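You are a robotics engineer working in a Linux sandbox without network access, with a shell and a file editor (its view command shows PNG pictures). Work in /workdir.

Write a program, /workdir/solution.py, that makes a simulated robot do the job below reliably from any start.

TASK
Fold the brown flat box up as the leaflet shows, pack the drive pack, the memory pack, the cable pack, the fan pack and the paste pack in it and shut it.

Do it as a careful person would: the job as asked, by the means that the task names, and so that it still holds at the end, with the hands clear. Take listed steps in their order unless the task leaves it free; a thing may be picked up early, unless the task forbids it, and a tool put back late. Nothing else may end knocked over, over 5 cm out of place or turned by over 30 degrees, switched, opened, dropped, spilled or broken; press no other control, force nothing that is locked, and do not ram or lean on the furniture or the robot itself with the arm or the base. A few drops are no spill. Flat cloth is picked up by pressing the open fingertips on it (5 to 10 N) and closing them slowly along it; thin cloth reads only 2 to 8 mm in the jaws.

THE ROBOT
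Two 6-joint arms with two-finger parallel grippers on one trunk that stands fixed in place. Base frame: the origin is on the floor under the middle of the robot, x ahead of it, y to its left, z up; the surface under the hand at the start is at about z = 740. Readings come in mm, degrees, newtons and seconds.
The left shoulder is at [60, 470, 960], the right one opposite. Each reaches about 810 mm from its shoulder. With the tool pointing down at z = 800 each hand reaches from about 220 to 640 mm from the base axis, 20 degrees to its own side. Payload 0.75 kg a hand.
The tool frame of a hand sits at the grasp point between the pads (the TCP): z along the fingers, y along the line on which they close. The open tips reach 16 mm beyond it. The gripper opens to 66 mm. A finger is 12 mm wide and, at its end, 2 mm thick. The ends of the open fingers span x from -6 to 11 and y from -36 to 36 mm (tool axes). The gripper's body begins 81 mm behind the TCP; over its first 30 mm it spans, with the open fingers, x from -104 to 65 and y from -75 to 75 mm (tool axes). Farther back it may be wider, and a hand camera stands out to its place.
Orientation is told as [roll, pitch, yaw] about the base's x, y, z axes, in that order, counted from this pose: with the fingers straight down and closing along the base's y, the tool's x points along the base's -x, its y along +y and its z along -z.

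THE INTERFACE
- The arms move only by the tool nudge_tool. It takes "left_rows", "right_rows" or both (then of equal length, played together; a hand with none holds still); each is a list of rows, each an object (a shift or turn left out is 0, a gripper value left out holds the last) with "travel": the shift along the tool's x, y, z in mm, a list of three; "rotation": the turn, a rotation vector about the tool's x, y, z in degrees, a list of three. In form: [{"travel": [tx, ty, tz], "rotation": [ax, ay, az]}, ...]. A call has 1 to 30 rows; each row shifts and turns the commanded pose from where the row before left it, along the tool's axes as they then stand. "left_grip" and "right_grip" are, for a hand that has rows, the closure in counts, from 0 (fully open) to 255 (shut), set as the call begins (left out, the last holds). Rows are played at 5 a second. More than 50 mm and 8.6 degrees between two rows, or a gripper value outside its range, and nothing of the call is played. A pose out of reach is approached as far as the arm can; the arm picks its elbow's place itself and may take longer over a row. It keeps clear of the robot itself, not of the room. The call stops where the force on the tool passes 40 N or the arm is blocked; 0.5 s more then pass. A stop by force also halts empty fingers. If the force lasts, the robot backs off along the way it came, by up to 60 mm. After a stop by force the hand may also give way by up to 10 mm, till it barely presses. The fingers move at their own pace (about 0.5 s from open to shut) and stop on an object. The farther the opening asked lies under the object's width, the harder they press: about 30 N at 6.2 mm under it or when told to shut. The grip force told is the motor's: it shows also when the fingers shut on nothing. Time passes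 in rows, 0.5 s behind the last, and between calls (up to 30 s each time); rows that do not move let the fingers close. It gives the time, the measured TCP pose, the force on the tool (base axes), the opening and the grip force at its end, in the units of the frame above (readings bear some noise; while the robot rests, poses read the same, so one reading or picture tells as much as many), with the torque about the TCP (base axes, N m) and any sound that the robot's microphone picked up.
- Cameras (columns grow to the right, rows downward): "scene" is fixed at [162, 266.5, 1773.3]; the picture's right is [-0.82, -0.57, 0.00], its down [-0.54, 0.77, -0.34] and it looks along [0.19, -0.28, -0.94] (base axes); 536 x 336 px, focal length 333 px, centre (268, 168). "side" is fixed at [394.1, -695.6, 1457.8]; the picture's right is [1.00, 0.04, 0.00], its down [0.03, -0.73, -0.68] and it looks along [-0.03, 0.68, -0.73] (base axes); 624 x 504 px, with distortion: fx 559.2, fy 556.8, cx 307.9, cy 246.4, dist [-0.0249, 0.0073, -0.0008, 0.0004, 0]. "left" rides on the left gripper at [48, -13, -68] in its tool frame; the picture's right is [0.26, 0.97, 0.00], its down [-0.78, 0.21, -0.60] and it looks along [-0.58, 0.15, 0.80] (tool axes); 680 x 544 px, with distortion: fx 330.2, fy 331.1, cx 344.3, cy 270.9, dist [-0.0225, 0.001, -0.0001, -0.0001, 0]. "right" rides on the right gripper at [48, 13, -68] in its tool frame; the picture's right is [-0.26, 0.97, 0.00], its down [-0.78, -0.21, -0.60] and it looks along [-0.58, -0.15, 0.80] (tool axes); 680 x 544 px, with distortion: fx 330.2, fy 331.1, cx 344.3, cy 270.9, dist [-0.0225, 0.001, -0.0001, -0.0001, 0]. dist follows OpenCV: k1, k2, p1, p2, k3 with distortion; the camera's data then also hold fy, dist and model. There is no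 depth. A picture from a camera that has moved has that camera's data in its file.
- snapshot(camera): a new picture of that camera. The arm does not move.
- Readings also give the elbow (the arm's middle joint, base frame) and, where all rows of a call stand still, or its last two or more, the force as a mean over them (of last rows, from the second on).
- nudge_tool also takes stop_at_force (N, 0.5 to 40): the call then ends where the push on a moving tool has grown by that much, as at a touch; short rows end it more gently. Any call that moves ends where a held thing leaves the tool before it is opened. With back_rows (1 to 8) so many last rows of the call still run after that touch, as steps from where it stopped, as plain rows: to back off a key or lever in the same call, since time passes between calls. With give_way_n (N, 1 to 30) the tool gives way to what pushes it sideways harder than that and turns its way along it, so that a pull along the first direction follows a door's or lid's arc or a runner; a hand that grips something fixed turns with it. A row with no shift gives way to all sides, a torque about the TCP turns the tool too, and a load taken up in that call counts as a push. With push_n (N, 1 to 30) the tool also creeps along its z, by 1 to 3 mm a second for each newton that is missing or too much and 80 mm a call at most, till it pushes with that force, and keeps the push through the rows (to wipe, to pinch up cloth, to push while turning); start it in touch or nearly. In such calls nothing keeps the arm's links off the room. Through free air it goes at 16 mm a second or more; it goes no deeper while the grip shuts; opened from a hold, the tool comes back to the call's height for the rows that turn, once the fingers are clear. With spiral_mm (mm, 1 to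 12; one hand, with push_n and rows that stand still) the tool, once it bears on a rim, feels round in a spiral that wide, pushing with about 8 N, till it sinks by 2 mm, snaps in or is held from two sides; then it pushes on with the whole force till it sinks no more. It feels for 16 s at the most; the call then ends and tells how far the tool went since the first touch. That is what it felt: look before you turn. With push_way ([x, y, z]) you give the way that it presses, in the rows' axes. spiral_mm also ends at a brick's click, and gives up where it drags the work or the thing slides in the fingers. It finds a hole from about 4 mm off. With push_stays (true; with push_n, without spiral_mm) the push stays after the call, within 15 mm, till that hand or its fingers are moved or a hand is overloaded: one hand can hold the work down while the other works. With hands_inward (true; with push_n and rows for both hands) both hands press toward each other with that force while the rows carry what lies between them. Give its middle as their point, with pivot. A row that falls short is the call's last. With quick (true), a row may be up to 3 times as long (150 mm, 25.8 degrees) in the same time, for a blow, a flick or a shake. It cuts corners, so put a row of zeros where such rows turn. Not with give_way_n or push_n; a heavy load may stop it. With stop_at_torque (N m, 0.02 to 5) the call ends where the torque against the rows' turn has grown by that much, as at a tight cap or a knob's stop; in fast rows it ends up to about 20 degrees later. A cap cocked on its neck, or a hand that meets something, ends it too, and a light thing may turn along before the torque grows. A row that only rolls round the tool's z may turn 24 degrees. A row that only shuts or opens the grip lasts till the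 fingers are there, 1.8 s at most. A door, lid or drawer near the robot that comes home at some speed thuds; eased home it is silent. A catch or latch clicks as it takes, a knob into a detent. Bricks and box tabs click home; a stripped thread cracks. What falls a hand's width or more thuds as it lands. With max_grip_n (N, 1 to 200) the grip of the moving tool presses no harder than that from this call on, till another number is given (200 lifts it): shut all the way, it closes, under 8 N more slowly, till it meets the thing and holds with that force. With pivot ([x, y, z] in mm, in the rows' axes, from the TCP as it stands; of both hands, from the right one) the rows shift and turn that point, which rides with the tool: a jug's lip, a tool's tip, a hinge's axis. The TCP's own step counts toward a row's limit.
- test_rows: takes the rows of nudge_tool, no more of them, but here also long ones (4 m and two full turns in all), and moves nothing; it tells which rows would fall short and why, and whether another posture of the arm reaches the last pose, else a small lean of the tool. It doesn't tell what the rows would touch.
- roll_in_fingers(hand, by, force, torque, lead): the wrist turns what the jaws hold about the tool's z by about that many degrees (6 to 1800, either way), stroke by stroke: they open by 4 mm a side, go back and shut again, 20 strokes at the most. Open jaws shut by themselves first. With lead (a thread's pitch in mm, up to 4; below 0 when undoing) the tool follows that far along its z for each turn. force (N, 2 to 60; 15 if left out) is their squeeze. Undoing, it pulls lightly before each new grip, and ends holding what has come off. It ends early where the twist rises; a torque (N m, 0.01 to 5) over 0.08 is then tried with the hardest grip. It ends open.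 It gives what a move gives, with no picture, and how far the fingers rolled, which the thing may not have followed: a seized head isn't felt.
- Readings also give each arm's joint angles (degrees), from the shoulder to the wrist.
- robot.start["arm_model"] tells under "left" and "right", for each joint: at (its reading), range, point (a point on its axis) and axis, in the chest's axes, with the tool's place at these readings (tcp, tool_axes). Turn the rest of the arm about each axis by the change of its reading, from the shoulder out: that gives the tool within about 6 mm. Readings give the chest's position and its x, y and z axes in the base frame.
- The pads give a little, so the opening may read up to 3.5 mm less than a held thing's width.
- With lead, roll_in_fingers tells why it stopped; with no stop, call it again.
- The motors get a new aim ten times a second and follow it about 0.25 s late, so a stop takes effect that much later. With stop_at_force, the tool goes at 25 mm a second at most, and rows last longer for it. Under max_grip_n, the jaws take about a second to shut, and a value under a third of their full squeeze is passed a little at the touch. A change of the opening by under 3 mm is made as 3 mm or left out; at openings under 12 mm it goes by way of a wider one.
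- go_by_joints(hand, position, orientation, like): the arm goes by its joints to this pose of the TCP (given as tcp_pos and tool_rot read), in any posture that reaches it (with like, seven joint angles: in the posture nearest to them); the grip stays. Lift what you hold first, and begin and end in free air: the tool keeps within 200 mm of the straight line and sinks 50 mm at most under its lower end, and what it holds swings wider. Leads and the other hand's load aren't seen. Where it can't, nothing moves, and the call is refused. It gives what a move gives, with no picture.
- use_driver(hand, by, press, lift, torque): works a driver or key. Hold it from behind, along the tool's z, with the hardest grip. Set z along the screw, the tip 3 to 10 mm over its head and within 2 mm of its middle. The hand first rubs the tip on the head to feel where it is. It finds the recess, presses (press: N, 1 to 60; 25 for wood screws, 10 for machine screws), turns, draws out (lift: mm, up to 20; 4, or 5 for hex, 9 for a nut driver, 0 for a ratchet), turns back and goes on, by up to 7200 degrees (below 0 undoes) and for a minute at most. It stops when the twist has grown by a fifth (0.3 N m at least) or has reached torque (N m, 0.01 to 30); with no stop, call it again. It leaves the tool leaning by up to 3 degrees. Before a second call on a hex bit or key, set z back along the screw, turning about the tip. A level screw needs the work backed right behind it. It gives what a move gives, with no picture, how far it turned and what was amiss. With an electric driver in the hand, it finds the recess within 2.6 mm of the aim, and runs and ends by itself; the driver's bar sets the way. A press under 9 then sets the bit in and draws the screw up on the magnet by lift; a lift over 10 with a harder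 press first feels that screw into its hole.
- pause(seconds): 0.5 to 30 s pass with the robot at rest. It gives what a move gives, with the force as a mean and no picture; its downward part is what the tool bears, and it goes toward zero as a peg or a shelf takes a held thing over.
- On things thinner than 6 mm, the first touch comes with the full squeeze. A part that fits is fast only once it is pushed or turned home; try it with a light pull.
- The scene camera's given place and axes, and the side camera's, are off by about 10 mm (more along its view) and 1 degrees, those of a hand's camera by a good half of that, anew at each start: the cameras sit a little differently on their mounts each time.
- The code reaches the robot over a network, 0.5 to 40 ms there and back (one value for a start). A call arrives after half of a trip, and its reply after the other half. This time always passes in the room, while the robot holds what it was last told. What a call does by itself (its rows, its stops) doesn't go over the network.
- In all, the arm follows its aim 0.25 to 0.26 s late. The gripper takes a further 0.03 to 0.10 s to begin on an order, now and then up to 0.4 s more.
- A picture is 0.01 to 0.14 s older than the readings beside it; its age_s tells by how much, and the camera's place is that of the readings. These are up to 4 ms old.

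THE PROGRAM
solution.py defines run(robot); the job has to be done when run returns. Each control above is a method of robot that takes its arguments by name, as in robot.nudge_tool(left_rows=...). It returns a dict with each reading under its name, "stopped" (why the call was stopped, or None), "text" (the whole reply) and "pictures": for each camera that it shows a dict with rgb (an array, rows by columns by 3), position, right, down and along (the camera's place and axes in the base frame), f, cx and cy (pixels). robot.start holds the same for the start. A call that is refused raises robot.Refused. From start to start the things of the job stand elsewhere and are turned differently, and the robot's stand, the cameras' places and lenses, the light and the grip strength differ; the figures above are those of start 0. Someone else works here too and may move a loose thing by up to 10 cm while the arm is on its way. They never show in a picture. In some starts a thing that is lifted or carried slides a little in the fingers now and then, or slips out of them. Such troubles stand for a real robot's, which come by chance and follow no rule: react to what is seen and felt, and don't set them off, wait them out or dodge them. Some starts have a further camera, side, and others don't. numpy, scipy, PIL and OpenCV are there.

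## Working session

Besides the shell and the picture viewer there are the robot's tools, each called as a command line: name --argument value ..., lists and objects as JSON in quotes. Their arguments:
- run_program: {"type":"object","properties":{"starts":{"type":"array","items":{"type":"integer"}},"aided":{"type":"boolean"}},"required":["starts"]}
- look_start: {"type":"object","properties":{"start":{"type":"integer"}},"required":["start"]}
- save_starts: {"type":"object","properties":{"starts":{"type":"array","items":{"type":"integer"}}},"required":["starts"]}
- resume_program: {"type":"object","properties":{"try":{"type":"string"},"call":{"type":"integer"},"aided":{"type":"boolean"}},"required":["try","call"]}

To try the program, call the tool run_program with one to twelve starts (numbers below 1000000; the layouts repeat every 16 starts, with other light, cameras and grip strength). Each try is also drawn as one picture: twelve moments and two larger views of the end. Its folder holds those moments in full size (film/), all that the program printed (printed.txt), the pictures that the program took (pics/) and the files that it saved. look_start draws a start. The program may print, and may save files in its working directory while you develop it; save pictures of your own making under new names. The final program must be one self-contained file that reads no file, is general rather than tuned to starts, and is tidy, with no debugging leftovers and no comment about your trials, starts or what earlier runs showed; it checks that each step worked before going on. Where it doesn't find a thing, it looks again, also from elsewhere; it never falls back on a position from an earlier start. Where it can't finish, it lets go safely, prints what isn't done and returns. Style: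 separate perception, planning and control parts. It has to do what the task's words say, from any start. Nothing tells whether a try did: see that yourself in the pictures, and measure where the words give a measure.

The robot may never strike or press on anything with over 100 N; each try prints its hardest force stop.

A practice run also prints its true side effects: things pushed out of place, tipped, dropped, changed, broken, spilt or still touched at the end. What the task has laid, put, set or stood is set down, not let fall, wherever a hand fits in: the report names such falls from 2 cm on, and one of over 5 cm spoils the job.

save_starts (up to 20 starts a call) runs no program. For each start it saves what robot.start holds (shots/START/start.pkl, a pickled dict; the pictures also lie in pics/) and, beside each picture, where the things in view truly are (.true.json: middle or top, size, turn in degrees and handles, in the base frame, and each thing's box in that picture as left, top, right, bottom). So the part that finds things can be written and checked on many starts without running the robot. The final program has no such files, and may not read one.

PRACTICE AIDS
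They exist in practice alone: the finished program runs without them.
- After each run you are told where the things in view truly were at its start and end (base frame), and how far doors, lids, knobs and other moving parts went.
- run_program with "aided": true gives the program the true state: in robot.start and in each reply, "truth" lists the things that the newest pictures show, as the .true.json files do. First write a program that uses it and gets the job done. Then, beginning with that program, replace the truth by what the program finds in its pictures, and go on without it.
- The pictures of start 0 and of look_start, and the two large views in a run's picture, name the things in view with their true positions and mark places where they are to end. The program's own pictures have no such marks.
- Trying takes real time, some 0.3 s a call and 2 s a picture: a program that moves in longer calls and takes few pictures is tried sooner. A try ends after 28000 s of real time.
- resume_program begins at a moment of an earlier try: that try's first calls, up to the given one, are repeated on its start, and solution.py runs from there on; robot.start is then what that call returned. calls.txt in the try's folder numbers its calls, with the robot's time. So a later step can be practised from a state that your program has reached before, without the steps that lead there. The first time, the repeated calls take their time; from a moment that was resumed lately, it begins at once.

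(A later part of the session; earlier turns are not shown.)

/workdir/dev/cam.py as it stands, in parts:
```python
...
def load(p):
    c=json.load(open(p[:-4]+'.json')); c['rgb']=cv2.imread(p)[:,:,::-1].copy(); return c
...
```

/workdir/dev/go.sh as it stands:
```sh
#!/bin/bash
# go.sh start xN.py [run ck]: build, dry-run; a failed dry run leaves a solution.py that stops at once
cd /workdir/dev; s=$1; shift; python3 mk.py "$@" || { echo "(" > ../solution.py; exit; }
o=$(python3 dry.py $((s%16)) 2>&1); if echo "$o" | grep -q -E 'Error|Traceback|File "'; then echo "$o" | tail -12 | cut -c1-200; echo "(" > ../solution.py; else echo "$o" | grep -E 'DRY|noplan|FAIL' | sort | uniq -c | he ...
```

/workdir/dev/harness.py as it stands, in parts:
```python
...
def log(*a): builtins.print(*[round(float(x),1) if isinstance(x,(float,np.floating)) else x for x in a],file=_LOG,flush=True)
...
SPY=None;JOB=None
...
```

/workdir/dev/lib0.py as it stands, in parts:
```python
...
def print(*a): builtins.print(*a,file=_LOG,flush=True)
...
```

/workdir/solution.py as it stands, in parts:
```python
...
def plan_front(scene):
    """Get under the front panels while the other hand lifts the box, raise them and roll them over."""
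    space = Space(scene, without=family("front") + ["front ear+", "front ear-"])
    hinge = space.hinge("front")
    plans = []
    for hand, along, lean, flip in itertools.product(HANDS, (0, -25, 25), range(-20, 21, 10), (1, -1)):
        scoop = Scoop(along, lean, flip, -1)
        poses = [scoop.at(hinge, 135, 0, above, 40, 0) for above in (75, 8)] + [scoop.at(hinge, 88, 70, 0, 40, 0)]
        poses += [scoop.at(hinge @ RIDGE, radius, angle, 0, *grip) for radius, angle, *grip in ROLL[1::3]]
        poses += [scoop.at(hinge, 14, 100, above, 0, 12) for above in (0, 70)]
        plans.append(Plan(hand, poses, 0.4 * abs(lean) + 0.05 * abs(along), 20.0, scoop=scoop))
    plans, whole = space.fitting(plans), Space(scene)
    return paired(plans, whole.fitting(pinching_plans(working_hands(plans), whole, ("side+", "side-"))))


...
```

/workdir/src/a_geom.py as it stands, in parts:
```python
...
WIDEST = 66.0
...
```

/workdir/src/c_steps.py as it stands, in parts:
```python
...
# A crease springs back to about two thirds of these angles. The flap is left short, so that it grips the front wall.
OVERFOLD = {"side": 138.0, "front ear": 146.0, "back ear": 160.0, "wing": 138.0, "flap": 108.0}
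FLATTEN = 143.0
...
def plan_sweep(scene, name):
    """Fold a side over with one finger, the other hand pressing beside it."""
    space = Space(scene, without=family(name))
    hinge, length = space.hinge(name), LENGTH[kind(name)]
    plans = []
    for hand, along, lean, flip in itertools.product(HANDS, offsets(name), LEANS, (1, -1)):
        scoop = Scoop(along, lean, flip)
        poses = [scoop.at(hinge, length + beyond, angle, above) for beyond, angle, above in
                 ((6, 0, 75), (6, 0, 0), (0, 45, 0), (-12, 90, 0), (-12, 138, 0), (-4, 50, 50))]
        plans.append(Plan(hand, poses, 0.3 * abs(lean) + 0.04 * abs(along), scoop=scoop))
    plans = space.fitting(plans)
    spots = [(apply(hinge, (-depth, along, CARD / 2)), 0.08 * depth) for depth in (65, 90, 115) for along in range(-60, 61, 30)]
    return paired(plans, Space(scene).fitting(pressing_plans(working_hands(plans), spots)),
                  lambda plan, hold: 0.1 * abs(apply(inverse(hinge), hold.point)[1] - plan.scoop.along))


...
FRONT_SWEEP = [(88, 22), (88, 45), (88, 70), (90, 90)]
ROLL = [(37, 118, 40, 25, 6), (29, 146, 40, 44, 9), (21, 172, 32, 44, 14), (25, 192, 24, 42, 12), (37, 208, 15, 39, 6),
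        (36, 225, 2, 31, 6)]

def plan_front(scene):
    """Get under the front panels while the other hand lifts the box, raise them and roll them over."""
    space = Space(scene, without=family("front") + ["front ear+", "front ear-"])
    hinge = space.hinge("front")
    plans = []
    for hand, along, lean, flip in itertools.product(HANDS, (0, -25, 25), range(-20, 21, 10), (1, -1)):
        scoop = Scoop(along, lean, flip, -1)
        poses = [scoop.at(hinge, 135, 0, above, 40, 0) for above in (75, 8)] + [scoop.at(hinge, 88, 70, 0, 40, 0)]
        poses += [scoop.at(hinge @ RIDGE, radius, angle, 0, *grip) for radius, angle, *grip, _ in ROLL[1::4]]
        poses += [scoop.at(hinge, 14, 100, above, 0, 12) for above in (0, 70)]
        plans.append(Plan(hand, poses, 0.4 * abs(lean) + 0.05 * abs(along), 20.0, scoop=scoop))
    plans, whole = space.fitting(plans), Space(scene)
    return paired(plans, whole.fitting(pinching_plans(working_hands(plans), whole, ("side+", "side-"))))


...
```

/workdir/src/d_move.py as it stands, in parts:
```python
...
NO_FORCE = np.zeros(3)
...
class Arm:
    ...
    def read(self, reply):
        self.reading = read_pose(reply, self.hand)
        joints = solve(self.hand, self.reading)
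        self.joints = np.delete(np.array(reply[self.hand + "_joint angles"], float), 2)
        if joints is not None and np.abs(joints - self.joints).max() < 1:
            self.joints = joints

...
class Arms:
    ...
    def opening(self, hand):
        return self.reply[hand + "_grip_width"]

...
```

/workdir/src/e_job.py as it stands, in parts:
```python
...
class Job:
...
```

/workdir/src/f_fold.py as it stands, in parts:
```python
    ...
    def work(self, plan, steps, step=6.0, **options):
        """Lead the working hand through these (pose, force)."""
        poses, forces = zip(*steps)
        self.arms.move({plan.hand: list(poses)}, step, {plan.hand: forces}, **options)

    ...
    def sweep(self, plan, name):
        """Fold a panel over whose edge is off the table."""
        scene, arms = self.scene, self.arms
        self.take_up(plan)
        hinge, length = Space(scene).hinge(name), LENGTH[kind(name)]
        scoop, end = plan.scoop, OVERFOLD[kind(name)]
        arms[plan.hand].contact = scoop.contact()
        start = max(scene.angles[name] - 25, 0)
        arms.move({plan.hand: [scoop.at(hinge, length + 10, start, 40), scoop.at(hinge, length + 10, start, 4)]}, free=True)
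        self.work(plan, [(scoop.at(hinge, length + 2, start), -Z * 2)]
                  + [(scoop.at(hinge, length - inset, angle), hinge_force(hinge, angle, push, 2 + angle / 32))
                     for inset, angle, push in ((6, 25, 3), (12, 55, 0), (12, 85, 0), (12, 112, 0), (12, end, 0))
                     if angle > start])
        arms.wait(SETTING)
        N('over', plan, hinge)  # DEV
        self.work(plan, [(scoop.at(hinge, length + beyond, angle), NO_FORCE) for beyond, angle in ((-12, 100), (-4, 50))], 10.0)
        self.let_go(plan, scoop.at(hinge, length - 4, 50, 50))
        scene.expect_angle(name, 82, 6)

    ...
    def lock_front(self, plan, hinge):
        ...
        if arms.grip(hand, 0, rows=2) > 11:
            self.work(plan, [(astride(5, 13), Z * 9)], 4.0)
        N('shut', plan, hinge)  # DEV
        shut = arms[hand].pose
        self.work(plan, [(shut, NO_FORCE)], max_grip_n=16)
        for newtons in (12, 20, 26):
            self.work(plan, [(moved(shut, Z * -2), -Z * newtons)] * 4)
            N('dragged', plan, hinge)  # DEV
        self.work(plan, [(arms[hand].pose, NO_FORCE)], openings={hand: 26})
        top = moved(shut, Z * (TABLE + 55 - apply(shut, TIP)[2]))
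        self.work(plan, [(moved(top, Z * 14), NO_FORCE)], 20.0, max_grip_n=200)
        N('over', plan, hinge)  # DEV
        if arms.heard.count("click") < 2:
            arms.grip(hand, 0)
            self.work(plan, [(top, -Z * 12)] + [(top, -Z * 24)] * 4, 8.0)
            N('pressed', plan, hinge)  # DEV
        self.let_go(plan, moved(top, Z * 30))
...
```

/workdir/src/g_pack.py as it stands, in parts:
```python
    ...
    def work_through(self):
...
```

```bash
cd /workdir; for d in runs/055*; do echo == $d; cat $d/log.txt | cut -c1-210 | tail -32; done; grep -A22 -m1 "rolling the front" runs/054_start1/log.txt | cut -c1-210; grep -A22 -m1 "rolling the front" runs/054_start3/log.txt | cut -c1-210
```

```text
== runs/055_start4
[219] down tip(r104,18° y26) F5,-5 w0/17 | (416, -41, 742, 7, 0) bwall=2 fwall=15 innerwall=10 -bear=95 -fear=88 -side=88 +fear=83 walltop=11
[220] up tip(r87,87° y18) F4,3 w0/17 | (417, -41, 741, 7, 0) bwall=2 fwall=86 innerwall=6 -bear=95 -fear=89 -side=88 +fear=89 +side=79 walltop=7
[221] roll [-2.3  1.2] tip(r32,113° y20) F6,5 w25/0 | (417, -41, 741, 7, 0) bwall=2 fwall=91 innerwall=13 -bear=95 -fear=97 -side=87 +fear=93 +side=79 walltop=20
[222] roll [-1.9  1.2] tip(r27,149° y14) F0,11 w46/3 | (418, -40, 741, 8, 0) bwall=2 fwall=91 innerwall=24 -bear=95 -fear=98 -side=87 +fear=97 +side=80 walltop=41
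[223] roll [-1.9  1.1] tip(r20,-169° y14) F-3,11 w46/5 | (418, -40, 741, 8, 0) bwall=2 fwall=88 innerwall=80 -bear=95 -fear=89 -side=87 +fear=89 +side=81 walltop=30
[224] roll [-1.7  1.1] tip(r23,-158° y16) F2,16 w44/3 | (417, -40, 741, 7, 0) bwall=2 fwall=90 innerwall=89 -bear=95 -fear=90 -side=87 +fear=92 +side=82 walltop=29
[225] roll [-1.8  1.1] tip(r36,-147° y17) F2,9 w39/2 | (417, -40, 741, 7, 0) bwall=2 fwall=90 innerwall=96 -bear=95 -fear=90 -side=87 +fear=92 +side=83 walltop=31
[226] roll [-1.7  1.1] tip(r36,-132° y16) F3,11 w32/3 | (418, -40, 741, 7, 0) bwall=2 fwall=89 innerwall=105 -bear=95 -fear=90 -side=87 +fear=89 +side=84 walltop=35
[227] low tip(r10,178° y19) F4,13 w29/4 | (417, -43, 741, 6, 0) bwall=2 fwall=89 innerwall=113 -bear=95 -fear=90 -side=87 +fear=90 +side=86 walltop=41
[231] shut tip(r9,142° y18) F-7,-12 w24/20 | (416, -45, 745, 5, 2) bwall=2 fwall=90 innerwall=123 -bear=95 -fear=90 -side=87 +fear=90 +side=87 walltop=35
[233] dragged tip(r8,175° y17) F3,16 w24/14 | (415, -47, 741, 5, 0) bwall=2 fwall=90 innerwall=124 -bear=95 -fear=90 -side=87 +fear=90 +side=87 walltop=35
[234] dragged tip(r8,176° y17) F0,22 w24/14 | (415, -47, 741, 5, 0) bwall=2 fwall=90 innerwall=124 -bear=95 -fear=90 -side=87 +fear=90 +side=87 walltop=35
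[235] dragged tip(r8,177° y18) F-3,28 w24/14 | (415, -47, 741, 5, 0) bwall=2 fwall=90 innerwall=124 -bear=95 -fear=90 -side=87 +fear=90 +side=87 walltop=35
[237] over tip(r35,105° y13) F-12,-21 w29/9 | (411, -50, 767, 4, 14) bwall=6 fwall=90 innerwall=123 -bear=95 -fear=90 -side=92 +fear=90 +side=87 walltop=30
[239] pressed tip(r22,111° y16) F-3,1 w26/22 | (410, -54, 757, 1, 9) bwall=3 fwall=90 innerwall=128 -bear=95 -fear=90 -side=92 +fear=90 +side=87 walltop=28
  !! 242 ['stopped in row 1 (right hand): the force on the tool passed its limit at 40 N (the readings are from after the stop); the commanded pose is now the measured one']
n lock_front
    self.let_go(plan, moved(top, Z * 30))
    ~~~~~~~~~~~^^^^^^^^^^^^^^^^^^^^^^^^^^
  File "solution.py", line 1934, in let_go
    self.lift_off(plan.hold.hand, plan.hold.wall and PINCH)
    ~~~~~~~~~~~~~^^^^^^^^^^^^^^^^^^^^^^^^^^^^^^^^^^^^^^^^^^
  File "solution.py", line 1928, in lift_off
    self.arms.grip(hand, opening)
    ~~~~~~~~~~~~~~^^^^^^^^^^^^^^^
  File "solution.py", line 1784, in grip
    self.play({hand: [self[hand].aim] * rows}, {hand: opening}, max_grip_n=squeeze)
    ~~~~~~~~~^^^^^^^^^^^^^^^^^^^^^^^^^^^^^^^^^^^^^^^^^^^^^^^^^^^^^^^^^^^^^^^^^^^^^^
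  File "solution.py", line 1726, in play
    raise Failed(f"the arms were stopped ({stopped or 'out of reach'})")
<run_path>.Failed: the arms were stopped (stopped in row 1 (right hand): the force on the tool passed its limit at 40 N (the readings are from after the stop); the commanded pose is now the measured one)

>> rolling the front wall worth 35.6
right room 20.0 pen 1.2 hold side- 18.3 1.5
[243]   above est-true [0.1 0.7 0.1]
[249]   held est-true [-1.  -0.8  0.1]
[250] lifted tip(r138,2° y29) F0,3 w0/26 | (427, -56, 763, 4, 11) bwall=2 -bear=95 -fear=89 -side=77 +fear=84
[251] under tip(r107,3° y28) F5,4 w0/26 | (427, -54, 763, 5, 11) bwall=2 -bear=95 -fear=89 -side=77 +fear=84
[253] down tip(r104,15° y29) F5,-4 w0/26 | (426, -51, 742, 5, 0) bwall=2 fwall=12 innerwall=8 -bear=95 -fear=89 -side=88 +fear=84 walltop=9
[254] up tip(r86,86° y20) F4,1 w0/26 | (427, -50, 741, 6, 0) bwall=2 fwall=80 innerwall=6 -bear=95 -fear=89 -side=88 +fear=87 +side=80 walltop=12
[255] roll tip(r32,111° y20) F7,4 w25/0 | (427, -50, 741, 6, 0) bwall=2 fwall=90 innerwall=9 -bear=95 -fear=90 -side=88 +fear=92 +side=80 walltop=16
[256] roll tip(r34,148° y19) F3,9 w50/2 | (428, -47, 741, 7, 0) bwall=2 fwall=91 innerwall=15 -bear=95 -fear=96 -side=88 +fear=97 +side=80 walltop=43
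[257] roll tip(r32,-179° y19) F0,10 w51/2 | (428, -47, 741, 7, 0) bwall=2 fwall=90 innerwall=63 -bear=95 -fear=90 -side=88 +fear=94 +side=81 walltop=34
[258] roll tip(r31,-157° y19) F3,15 w39/2 | (428, -47, 741, 7, 0) bwall=2 fwall=90 innerwall=92 -bear=95 -fear=90 -side=87 +fear=92 +side=82 walltop=29
[259] roll tip(r32,-144° y19) F1,14 w32/2 | (428, -47, 741, 7, 0) bwall=2 fwall=90 innerwall=100 -bear=95 -fear=90 -side=87 +fear=91 +side=84 walltop=34
  !! 260 ['stopped in row 7 (right hand): the held thing left the tool; the commanded pose is now the measured one']
[261] low tip(r15,179° y19) F2,1 w27/2 | (427, -51, 741, 5, 0) bwall=2 fwall=89 innerwall=114 -bear=95 -fear=90 -side=88 +fear=90 +side=86 walltop=42
[264] shut tip(r14,155° y18) F-8,-14 w23/30 | (426, -54, 746, 4, 2) bwall=2 fwall=90 innerwall=126 -bear=95 -fear=90 -side=89 +fear=90 +side=87 walltop=34
[266] dragged tip(r13,177° y19) F-2,13 w23/8 | (425, -55, 741, 3, 0) bwall=2 fwall=90 innerwall=125 -bear=95 -fear=90 -side=88 +fear=90 +side=87 walltop=34
  !! 268 ['stopped in row 2 (right hand): the held thing left the tool; the commanded pose is now the measured one']
[269] over tip(r38,113° y14) F-7,-22 w26/31 | (423, -61, 767, 3, 12) bwall=7 fwall=90 innerwall=128 -bear=95 -fear=90 -side=92 +fear=90 +side=87 walltop=28
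[271] pressed tip(r27,119° y14) F-0,2 w25/28 | (423, -62, 759, 2, 8) bwall=5 fwall=90 innerwall=128 -bear=95 -fear=90 -side=92 +fear=90 +side=88 walltop=29
  !! 276 ['stopped in row 3 (right hand): the force on the tool passed its limit at 40 N (the readings are from after the stop); the commanded pose is now the measured one']
ine 1877, in survey
    arms.travel({hand: viewing_pose(Space(scene), hand, target) for hand in HANDS}, openings=dict.fromkeys(HANDS, WIDEST))
>> rolling the front wall worth 27.8
left room 20.0 pen 1.2 hold side+ 10.6 1.5
[287]   above est-true [-1.4  1.6 -0.2]
[290]   held est-true [-1.1  0.6 -0.3]
[291] lifted tip(r136,3° y-32) F2,4 w0/19 | (413, 47, 762, -179, 10) bwall=2 -fear=78 +bear=98 +fear=87 +side=77
[292] under tip(r114,3° y-32) F6,4 w0/20 | (414, 42, 761, 179, 10) bwall=3 fwall=1 -fear=78 +bear=98 +fear=87 +side=77
[294] down tip(r111,18° y-33) F6,-5 w0/19 | (416, 40, 741, 178, 0) bwall=2 fwall=12 innerwall=9 -fear=78 +bear=98 +fear=87 +side=88 walltop=10
[295] up tip(r91,86° y-19) F6,2 w0/19 | (417, 40, 741, 178, 0) bwall=2 fwall=79 innerwall=6 -fear=87 -side=78 +bear=98 +fear=89 +side=88 walltop=18
[296] roll tip(r37,115° y-18) F4,6 w25/0 | (417, 41, 741, 178, 0) bwall=2 fwall=90 innerwall=9 -fear=94 -side=78 +bear=98 +fear=90 +side=88 walltop=24
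[297] roll tip(r37,144° y-17) F3,9 w51/3 | (418, 39, 741, 177, 0) bwall=2 fwall=90 innerwall=26 -fear=96 -side=78 +bear=98 +fear=92 +side=88 walltop=34
[298] roll tip(r34,179° y-17) F2,9 w51/2 | (418, 39, 741, 177, 0) bwall=2 fwall=90 innerwall=70 -fear=93 -side=80 +bear=98 +fear=90 +side=88 walltop=26
  !! 299 ['stopped in row 6 (left hand): the held thing left the tool; the commanded pose is now the measured one']
[300] roll tip(r31,-158° y-19) F3,7 w39/1 | (419, 38, 741, 177, 0) bwall=2 fwall=90 innerwall=94 -fear=91 -side=82 +bear=98 +fear=90 +side=88 walltop=24
[301] roll tip(r29,-145° y-19) F5,10 w32/2 | (419, 38, 741, 177, 0) bwall=2 fwall=89 innerwall=103 -fear=90 -side=83 +bear=98 +fear=90 +side=87 walltop=27
[302] low tip(r19,123° y-23) F0,15 w29/5 | (419, 38, 741, 177, 0) bwall=2 fwall=89 innerwall=112 -fear=90 -side=86 +bear=98 +fear=90 +side=87 walltop=40
[304] shut tip(r12,96° y-21) F0,-2 w8/24 | (418, 42, 742, 178, 0) bwall=2 fwall=90 innerwall=122 -fear=90 -side=88 +bear=98 +fear=90 +side=88 walltop=57
[306] dragged tip(r3,123° y-20) F-5,9 w9/6 | (417, 43, 741, 179, 0) bwall=2 fwall=90 innerwall=120 -fear=90 -side=88 +bear=98 +fear=90 +side=88 walltop=60
[308] over tip(r71,97° y-24) F0,-5 w26/0 | (418, 45, 741, 180, 0) bwall=1 fwall=52 innerwall=69 -fear=85 -side=81 +bear=98 +fear=87 +side=86 walltop=31
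[310] pressed tip(r30,86° y-11) F-2,4 w0/20 | (418, 45, 741, 180, 0) bwall=1 fwall=28 innerwall=70 -fear=85 -side=81 +bear=98 +fear=87 +side=86 walltop=30
[318] t=535 SURVEY true [ 418.   48. -180.] was [-0.1 -0.4  0.7] fit [-1.   1.9  0.3] front ear+=87 back ear+=98 inner=66 ridge=28 front=41 side+=78 back=1 lid=-2 | unseen ['side-', 'front ear-']
CK 14 318
>> rolling the front wall worth 27.4
left room 20.0 pen 1.2 hold side+ 10.2 1.5
```

```bash
cd /workdir; python3 - <<'E'
import json,glob
f=sorted(glob.glob('shots/1/pics/*scene*.true.json'))[0]
d=json.load(open(f))
d=d if isinstance(d,list) else d.get('things',d)
for t in d:
    if 'box' in t['name']: print(json.dumps(t)[:260])
E
grep -h -E "over tip.*side" runs/054_start*/log.txt | cut -c1-200; ls runs/054_start1 | head -20
```

```text
{"name": "brown flat box", "centre": [411.0, -69.0, 741.0], "size": [203.0, 173.0, 3.0], "yaw": -12.0, "tilt": 0, "foot_top_z": [740.0, 743.0], "box": [238, 162, 309, 241]}
{"name": "brown flat box inside", "top": [412.0, -67.0, 743.0], "size": [176.0, 136.0], "yaw": -12.0}
{"name": "brown flat box front wall", "centre": [388.0, -180.0, 741.0], "moves": "turns", "axis": [-0.98, 0.21, 0.0], "pivot": [393.0, -154.0, 741.0], "now": -0.0, "shut_open": [90.0, 0.0], "box": [282, 203, 323, 252]}
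{"name": "brown flat box wall top", "centre": [381.0, -209.0, 741.0], "moves": "turns", "axis": [-0.98, 0.21, 0.0], "pivot": [382.0, -206.0, 741.0], "now": -0.0, "shut_open": [90.0, 0.0], "box": [297, 212, 326, 251]}
{"name": "brown flat box inner wall", "centre": [375.0, -238.0, 741.0], "handles": [[372.0, -256.0, 741.0]], "moves": "turns", "axis": [-0.98, 0.21, 0.0], "pivot": [381.0, -212.0, 741.0], "now": -0.0, "shut_open": [90.0, 0.0], "box": [299, 213, 334, 260]}
{"name": "brown flat box left front ear", "centre": [263.0, -153.0, 741.0], "handles": [[268.0, -177.0, 741.0]], "moves": "turns", "axis": [-0.98, 0.21, 0.0], "pivot": [268.0, -124.0, 741.0], "now": -0.0, "shut_open": [90.0, 0.0], "box": [272, 242, 297, 263]}
{"name": "brown flat box left lid wing", "centre": [343.0, 175.0, 741.0], "handles": [[330.0, 191.0, 741.0]], "moves": "turns", "axis": [0.21, 0.98, 0.0], "pivot": [362.0, 168.0, 741.0], "now": 0.0, "shut_open": [90.0, 0.0], "box": [183, 174, 224, 202]}
{"name": "brown flat box right front ear", "centre": [513.0, -206.0, 741.0], "handles": [[504.0, -227.0, 741.0]], "moves": "turns", "axis": [-0.98, 0.21, 0.0], "pivot": [520.0, -177.0, 741.0], "now": -0.0, "shut_open": [90.0, 0.0]}
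{"name": "brown flat box left side", "centre": [286.0, -42.0, 741.0], "moves": "turns", "axis": [0.21, 0.98, 0.0], "pivot": [312.0, -48.0, 741.0], "now": 0.0, "shut_open": [90.0, 0.0], "box": [228, 211, 281, 255]}
{"name": "brown flat box left back ear", "centre": [309.0, 68.0, 741.0], "handles": [[324.0, 88.0, 741.0]], "moves": "turns", "axis": [0.98, -0.21, 0.0], "pivot": [303.0, 39.0, 741.0], "now": 0.0, "shut_open": [90.0, 0.0], "box": [216, 201, 238, 223]}
{"name": "brown flat box right side", "centre": [537.0, -96.0, 741.0], "moves": "turns", "axis": [-0.21, -0.98, 0.0], "pivot": [511.0, -90.0, 741.0], "now": 0.0, "shut_open": [90.0, 0.0], "box": [276, 150, 307, 182]}
[123] over tip(r35,135° y-28) F13,1 w66/0 | (410, -68, 741, -12, 0) bwall=1 -side=46 +bear=-7 +fear=-7 +side=138
[142] over tip(r36,138° y-60) F13,11 w66/0 | (411, -69, 741, -12, 0) bwall=1 -bear=-16 -fear=-16 -side=142 +bear=-1 +side=80
[269] over tip(r38,113° y14) F-7,-22 w26/31 | (423, -61, 767, 3, 12) bwall=7 fwall=90 innerwall=128 -bear=95 -fear=90 -side=92 +fear=90 +side=87 walltop=28
[132] over tip(r36,135° y62) F13,2 w66/1 | (397, 46, 741, -179, 0) bwall=1 -bear=-9 -fear=-9 -side=139 +side=46
[163] over tip(r36,131° y55) F14,18 w66/1 | (420, 45, 741, -172, 0) bwall=1 -bear=-1 -side=81 +bear=-2 +side=133
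[308] over tip(r71,97° y-24) F0,-5 w26/0 | (418, 45, 741, 180, 0) bwall=1 fwall=52 innerwall=69 -fear=85 -side=81 +bear=98 +fear=87 +side=86 walltop=31
[341] over tip(r69,96° y-30) F-1,-5 w26/0 | (418, 50, 741, -179, 0) bwall=2 fwall=16 innerwall=69 -fear=85 -side=81 +bear=98 +fear=87 +side=86 walltop=30
[394] over tip(r69,89° y3) F-1,-5 w26/0 | (401, 39, 741, 173, 0) bwall=2 fwall=15 innerwall=66 -bear=90 -fear=85 -side=87 +fear=87 +side=77 walltop=29
[430] over tip(r70,88° y5) F-1,-6 w26/0 | (405, 37, 741, 173, 0) bwall=2 fwall=14 innerwall=64 -bear=90 -fear=85 -side=86 +fear=87 +side=77 walltop=28
[466] over tip(r69,85° y9) F-1,-4 w26/0 | (413, 32, 741, 173, 0) bwall=2 fwall=13 innerwall=62 -bear=90 -fear=85 -side=86 +fear=86 +side=77 walltop=27
[92] over tip(r37,137° y-60) F13,2 w66/0 | (431, -44, 741, -9, 0) bwall=1 -side=46 +bear=-7 +fear=-7 +side=138
[110] over tip(r36,136° y-1) F12,10 w66/1 | (432, -44, 741, -9, 0) bwall=1 -bear=-13 -fear=-18 -side=141 +fear=-1 +side=80
[233] over tip(r69,93° y20) F-1,-6 w26/0 | (418, -44, 742, 5, 0) bwall=2 fwall=70 innerwall=73 -bear=95 -fear=89 -side=86 +fear=87 +side=82 walltop=32
[271] over tip(r66,95° y3) F-1,-5 w26/0 | (418, -46, 741, 4, 0) bwall=2 fwall=16 innerwall=67 -bear=95 -fear=88 -side=86 +fear=84 +side=80 walltop=30
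[319] over tip(r68,96° y2) F-2,-5 w26/0 | (420, -20, 741, 6, 0) bwall=2 fwall=15 innerwall=66 -bear=95 -fear=88 -side=86 +fear=84 +side=80 walltop=30
[355] over tip(r67,92° y2) F-1,-5 w26/0 | (421, -20, 741, 5, 0) bwall=2 fwall=14 innerwall=66 -bear=95 -fear=88 -side=86 +fear=84 +side=80 walltop=29
calls.txt
ck_00.pkl
ck_01.pkl
ck_02.pkl
ck_03.pkl
ck_04.pkl
ck_05.pkl
ck_06.pkl
ck_07.pkl
ck_08.pkl
ck_09.pkl
d_0035_over.pkl
d_0054_over.pkl
d_0071_over.pkl
d_0082_survey.pkl
d_0085_above.pkl
d_0090_held.pkl
d_0113_survey.pkl
d_0116_above.pkl
d_0120_held.pkl
```

```bash
cd /workdir; grep -E "^CK|^>>" runs/054_start4/log.txt | head -24 | cut -c1-120; cat dev/mk.py; cat dev/dry.py | head -120
```

```text
CK 00 25
>> move for bending the sides [460.6 -97.   -5.7] -> [418. -45. -14.] -14.7
CK 01 54
>> bending the sides worth 7.7
CK 02 82
>> raising side+ worth 14.8
CK 03 100
>> raising side- worth 16.1
CK 04 118
>> move for folding front ear+ [431.  -45.6  -9.4] -> [418. -45.   7.] None
CK 05 130
>> folding front ear+ worth 27.7
CK 06 150
>> folding front ear- worth 31.6
CK 07 169
>> folding back ear+ worth 22.8
CK 08 189
>> folding back ear- worth 21.6
CK 09 209
>> rolling the front wall worth 35.8
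CK 10 245
>> rolling the front wall worth 34.4
CK 11 281
>> move for rolling the front wall [415.8 -47.2   4. ] -> [418. -20.   7.] 35.0
import sys,glob,base64,pickle
src=''.join(open(f).read() for f in sorted(glob.glob('/workdir/src/[a-y]_*.py')))
R=None
if len(sys.argv)>2:
    d=glob.glob(f'/workdir/runs/{sys.argv[2]}*/')[0]; raw=open(d+f'ck_{sys.argv[3]}.pkl','rb').read(); R=base64.b64encode(raw); print('resume',d,pickle.loads(raw)[0])
out=src+open('/workdir/dev/harness.py').read()+f'\nRESUME={R!r}\n'+open('/workdir/dev/'+sys.argv[1]).read()
compile(out,'solution.py','exec'); open('/workdir/solution.py','w').write(out)
"""dry.py [start]: run solution.py against a perfect kinematic robot whose pictures show the program's own belief"""
import sys,os,pickle,numpy as np,cv2
D_='/tmp/dry%s'%(sys.argv[1] if len(sys.argv)>1 else ''); os.makedirs(D_,exist_ok=True); os.chdir(D_)
G={'__name__':'sol'}; exec(compile(open('/workdir/solution.py').read(),'solution.py','exec'),G)
from scipy.spatial.transform import Rotation as Rot
st=pickle.load(open(f'/workdir/shots/{sys.argv[1] if len(sys.argv)>1 else 5}/start.pkl','rb'))
import glob,json,inspect,time
def shut_width(h):
    for f in inspect.stack(0):
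        L=f.frame.f_locals
        if f.function=='pick_up': return G['PACKS'][L['name']][0]-1.5
        if f.function=='pinch': return 8.2 if L['thick'] else 1.8
    return 1.5
def truth0():
    D={}
    for f in glob.glob(f'/workdir/shots/{sys.argv[1] if len(sys.argv)>1 else 5}/pics/*.true.json'):
        d=json.load(open(f)); d=d if isinstance(d,list) else [v for v in d.values() if isinstance(v,list)][0]
        D.update({x['name']:x for x in d})
    return D
def find_packs(self,names,pictures):
    D=truth0()
    for n in names:
        t=D.get(n+' pack')
        if t: self.scene.loose[n]=G['box_frame'](*t['centre'][:2],t['yaw']+(90 if t['size'][0]>t['size'][1] else 0))
        else: G['log']('DRY: no pack',n); self.scene.packed[n]=np.eye(4)
G['Job'].find_packs=find_packs
G['Job'].see_pack=lambda self,hand,name,near,reach=0:near
G['bare_table']=lambda sc,p:np.array([(x,y) for x in range(260,700,6) for y in range(-480,520,6)],float)
G['Scene'].fit_=G['Scene'].fit
G['Scene'].fit=lambda s,p:(50,0) if G['JOB'].scene.leaflet is not None else s.fit_(p)
class Fake:
    class Refused(Exception): pass
    def __init__(s):
        s.start=st; s.P={h:G['read_pose'](st,h) for h in G['HANDS']}; s.w={h:66. for h in s.P}; s.t=0; s.sync=G['RESUME'] is not None
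        s.M={h:G['inverse'](s.P[h])@G['Picture'](h,st['pictures'][h]).given for h in s.P}
    def fix(s):
        if s.sync:
            s.sync=False; A=pickle.loads(G['base64'].b64decode(G['RESUME']))[1]
            for h in s.P: s.P[h]=A['arm'][h]['aim'].copy(); s.w[h]=A['arms']['reply'][h+'_grip_width']
    def q(s,h):
        q=G['solve'](h,s.P[h]); return q+G['SAG']-G['STICTION']*G['JOB'].arms[h].way
    def truth(s):
        p=G['JOB'].scene.place; return [{'name':'brown flat box','centre':[p[0],p[1],741],'yaw':p[2],'tilt':0}]
    def reply(s):
        r={'clock':s.t,'text':'clock'+('\nclock heard: click, click' if any(f.function=='lock_front' for f in inspect.stack(0)) else ''),'stopped':None,'truth':s.truth()}
        for h in s.P:
            q=s.q(h); P=G['forward'](h,q)[0]
            r.update({h+'_tcp_pos':P[:3,3].tolist(),h+'_tool_rot':Rot.from_matrix(P[:3,:3]@G['TOOL_AT_ZERO']).as_euler('xyz',degrees=True).tolist(),h+'_force':[0,0,0],h+'_wrist_torque':[0,0,0],h+'_grip_width':s.w[h],h+'_gripper_force':0,h+'_joint angles':np.insert(q,2,0).tolist()})
        return r
    def nudge_tool(s,**k):
        s.fix()
        for h in s.P:
            for r in k.get(h+'_rows',[]):
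                assert np.linalg.norm(r['travel'])<=50 and np.linalg.norm(r['rotation'])<=8.6
                s.P[h]=G['nudged'](s.P[h],np.r_[r['travel'],r['rotation']]); q=G['solve'](h,s.P[h])
                if q is None or (q<G['JOINT_RANGE'][0]-5).any() or (q>G['JOINT_RANGE'][1]+5).any(): G['log']('DRY: row out of range',h,q)
            if h+'_grip' in k:
                w=66*(1-k[h+'_grip']/255); s.w[h]=w if w>1 else shut_width(h)
        s.t+=.5+.2*max(len(k.get(h+'_rows',[])) for h in s.P); return s.reply()
    def go_by_joints(s,hand,position,orientation,like=None):
        s.fix(); s.P[hand]=G['read_pose']({hand+'_tcp_pos':position,hand+'_tool_rot':orientation},hand); s.t+=2; return s.reply()
    def pause(s,seconds): s.fix(); s.t+=seconds; return s.reply()
    def snapshot(s,camera):
        s.fix(); d=dict(st['pictures'][camera]); sc=G['JOB'].scene
        if camera in s.P:
            C=G['forward'](camera,s.q(camera))[0]@s.M[camera]; d.update(position=C[:3,3],right=C[:3,0],down=C[:3,1],along=C[:3,2])
        if (camera in s.P or 'scene' in sc.tones) and 'left' not in sc.tones:
            p=G['Picture'](camera,d); m=G['draw_solids'](p,sc.camera(p),sc.solids()); t,c=sc.tones.get(camera,(-.12,.15))
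            col=lambda f:np.array([100+155*f,100,100-155*f]); d['rgb']=np.where(m[...,None]>0,col(c),col(t)).astype(np.uint8)
        return {'pictures':{camera:d},'text':'','truth':s.truth()}
G['run'](Fake()); G['_LOG'].close(); L=open('log.txt').read().split('\n')
print('\n'.join(l for l in L if len(sys.argv)>2 or not l.startswith(('     ','[','cal ')) or 'File' in l))
```

```bash
cd /workdir; python3 - <<'E'
import re
p='src/c_steps.py'; s=open(p).read()
s=s.replace('''ROLL = [(37, 118, 40, 25, 6), (29, 146, 40, 44, 9), (21, 172, 32, 44, 14), (25, 192, 24, 42, 12), (37, 208, 15, 39, 6),
        (36, 225, 2, 31, 6)]''','''ROLL = [(37, 118, 40, 25, 6), (36, 150, 40, 50, 7), (36, 180, 32, 50, 7), (37, 208, 15, 39, 6), (36, 225, 2, 31, 6)]''')
s=s.replace("in ROLL[1::4]]","in ROLL[1::3]]")
s=s.replace('OVERFOLD = {"side": 138.0,','OVERFOLD = {"side": 151.0,')
s=s.replace("(-12, 90, 0), (-12, 138, 0), (-4, 50, 50))]","(-12, 90, 0), (-12, OVERFOLD[\"side\"], 0), (-4, 50, 50))]")
open(p,'w').write(s)
p='src/f_fold.py'; s=open(p).read()
s=s.replace("(12, 112, 0), (12, end, 0))","(12, 112, 0), (12, 132, 0), (12, end, 0))")
s=s.replace("for beyond, angle in ((-12, 100), (-4, 50))], 10.0)","for beyond, angle in ((-12, 128), (-12, 100), (-4, 50))], 10.0)")
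s=s.replace("self.work(plan, [(arms[hand].pose, NO_FORCE)], openings={hand: 26})","self.work(plan, [(arms[hand].pose, NO_FORCE)], openings={hand: min(arms.opening(hand) + 22, WIDEST)})")
open(p,'w').write(s)
E
cat > dev/y3.py <<'E'
def main(j):
    at=j.attempt
    j.attempt=lambda title,most: at(title,1 if title.startswith('rolling') else min(most,2))
    try: j.work_through(); log('DONE',SPY.clock,SPY.n,SPY.pics)
    except GivenUp as e: log('GIVEN UP',e)
E
dev/go.sh 4 y3.py 054_start4 02
```

```text
resume /workdir/runs/054_start4/ 82
Traceback (most recent call last):
  File "solution.py", line 2496, in run
    try: main(j)
  File "solution.py", line 2550, in main
    try: j.work_through(); log('DONE',SPY.clock,SPY.n,SPY.pics)
  File "solution.py", line 2428, in work_through
    CK('%02d' % sum(self.tries.values()))  # DEV
    ~~^^^^^^^^^^^^^^^^^^^^^^^^^^^^^^^^^^^
  File "solution.py", line 2483, in CK
    JOB.arms.robot=None; pickle.dump((SPY.n,_state(JOB)),open(f'ck_{name}.pkl','wb')); JOB.arms.robot=SPY; log('CK',name,SPY.n)
AttributeError: Can't get local object 'main.<locals>.<lambda>'
```

```bash
cd /workdir; cat > dev/y3.py <<'E'
_at=Job.attempt
Job.attempt=lambda s,title,most: _at(s,title,1 if title.startswith(('rolling','shutting')) else min(most,2))
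def main(j):
    try: j.work_through(); log('DONE',SPY.clock,SPY.n,SPY.pics)
    except GivenUp as e: log('GIVEN UP',e)
E
dev/go.sh 4 y3.py 054_start4 02
```

```text
resume /workdir/runs/054_start4/ 82
built
```

resume_program --try "054_start4" --call 82 --aided true

```text
start 4: the program ran to its end; ended at 976 s after 559 calls; force stops 0; side effects: none; picture: runs/056_start4/film.png
truly, at the start (base frame, mm): brown flat box middle [464.0, -95.0, 741.0], turned -5.0 degrees; drive pack middle [498.0, 401.0, 748.0], turned -138.0 degrees; brown flat box inside top [464.0, -94.0, 743.0], turned -5.0 degrees; memory pack middle [316.0, 278.0, 748.0], turned -121.0 degrees; cable pack middle [511.0, -416.0, 749.0], turned 41.0 degrees; fan pack middle [403.0, -420.0, 749.0], turned 151.0 degrees; paste pack middle [371.0, 415.0, 749.0], turned 127.0 degrees; brown flat box left front ear middle [326.0, -195.0, 741.0], turned to -0.0 degrees (shut 90.0, open 0.0); brown flat box left side middle [336.0, -83.0, 741.0], turned to 0.0 degrees (shut 90.0, open 0.0); brown flat box left lid wing middle [368.0, 139.0, 741.0], turned to 0.0 degrees (shut 90.0, open 0.0); brown flat box left back ear middle [347.0, 29.0, 741.0], turned to 0.0 degrees (shut 90.0, open 0.0); brown flat box front wall middle [453.0, -208.0, 741.0], turned to -0.0 degrees (shut 90.0, open 0.0); brown flat box wall top middle [450.0, -238.0, 741.0], turned to -0.0 degrees (shut 90.0, open 0.0); brown flat box inner wall middle [448.0, -267.0, 741.0], turned to -0.0 degrees (shut 90.0, open 0.0); brown flat box back wall middle [475.0, 17.0, 741.0], turned to -0.0 degrees (shut 90.0, open 0.0); brown flat box lid middle [485.0, 125.0, 741.0], turned to 0.0 degrees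 (shut 90.0, open 0.0)
truly, at the end (base frame, mm): brown flat box middle [421.0, -52.0, 741.0], turned 7.0 degrees; drive pack middle [375.0, -83.0, 751.0], turned 9.0 degrees; brown flat box inside top [420.0, -50.0, 743.0], turned 7.0 degrees; memory pack middle [427.0, -85.0, 751.0], turned 7.0 degrees; cable pack middle [478.0, -82.0, 752.0], turned 6.0 degrees; fan pack middle [460.0, 0.0, 752.0], turned -174.0 degrees; paste pack middle [381.0, -11.0, 752.0], turned -82.0 degrees; brown flat box lid flap middle [391.0, 186.0, 910.0], turned to 58.4 degrees (shut 90.0, open 0.0); brown flat box left lid wing middle [302.0, 109.0, 849.0], turned to 88.1 degrees (shut 90.0, open 0.0); brown flat box left side middle [319.0, -64.0, 768.0], turned to 88.8 degrees (shut 90.0, open 0.0); brown flat box lid middle [398.0, 133.0, 832.0], turned to 4.9 degrees (shut 90.0, open 0.0); brown flat box left front ear middle [359.0, -144.0, 769.0], turned to 89.6 degrees (shut 90.0, open 0.0); brown flat box left back ear middle [338.0, 21.0, 769.0], turned to 92.2 degrees (shut 90.0, open 0.0); brown flat box wall top middle [431.0, -135.0, 795.0], turned to 82.0 degrees (shut 90.0, open 0.0); brown flat box inner wall middle [430.0, -131.0, 769.0], turned to 97.1 degrees (shut 90.0, open 0.0); brown flat box front wall middle [431.0, -138.0, 768.0], turned to 89.5 degrees (shut 90.0, open 0.0)
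truly, parts that move: brown flat box left front ear turns from 90 (shut) to 0 (open) degrees: -0 at the start, -30.3 to 148.1 on the way, 89.6 at the end; brown flat box left side turns from 90 (shut) to 0 (open) degrees: 0 at the start, 0 to 146.9 on the way, 88.8 at the end; brown flat box left lid wing turns from 90 (shut) to 0 (open) degrees: 0 at the start, 0 to 149.6 on the way, 88.1 at the end; brown flat box left back ear turns from 90 (shut) to 0 (open) degrees: 0 at the start, -27.9 to 167.8 on the way, 92.2 at the end; brown flat box front wall turns from 90 (shut) to 0 (open) degrees: -0 at the start, -0 to 90.7 on the way, 89.5 at the end; brown flat box wall top turns from 90 (shut) to 0 (open) degrees: -0 at the start, -0 to 97 on the way, 82 at the end; brown flat box inner wall turns from 90 (shut) to 0 (open) degrees: -0 at the start, -0 to 110.2 on the way, 97.1 at the end; brown flat box back wall turns from 90 (shut) to 0 (open) degrees: -0 at the start, -0 to 36.3 on the way, 20.6 at the end
```

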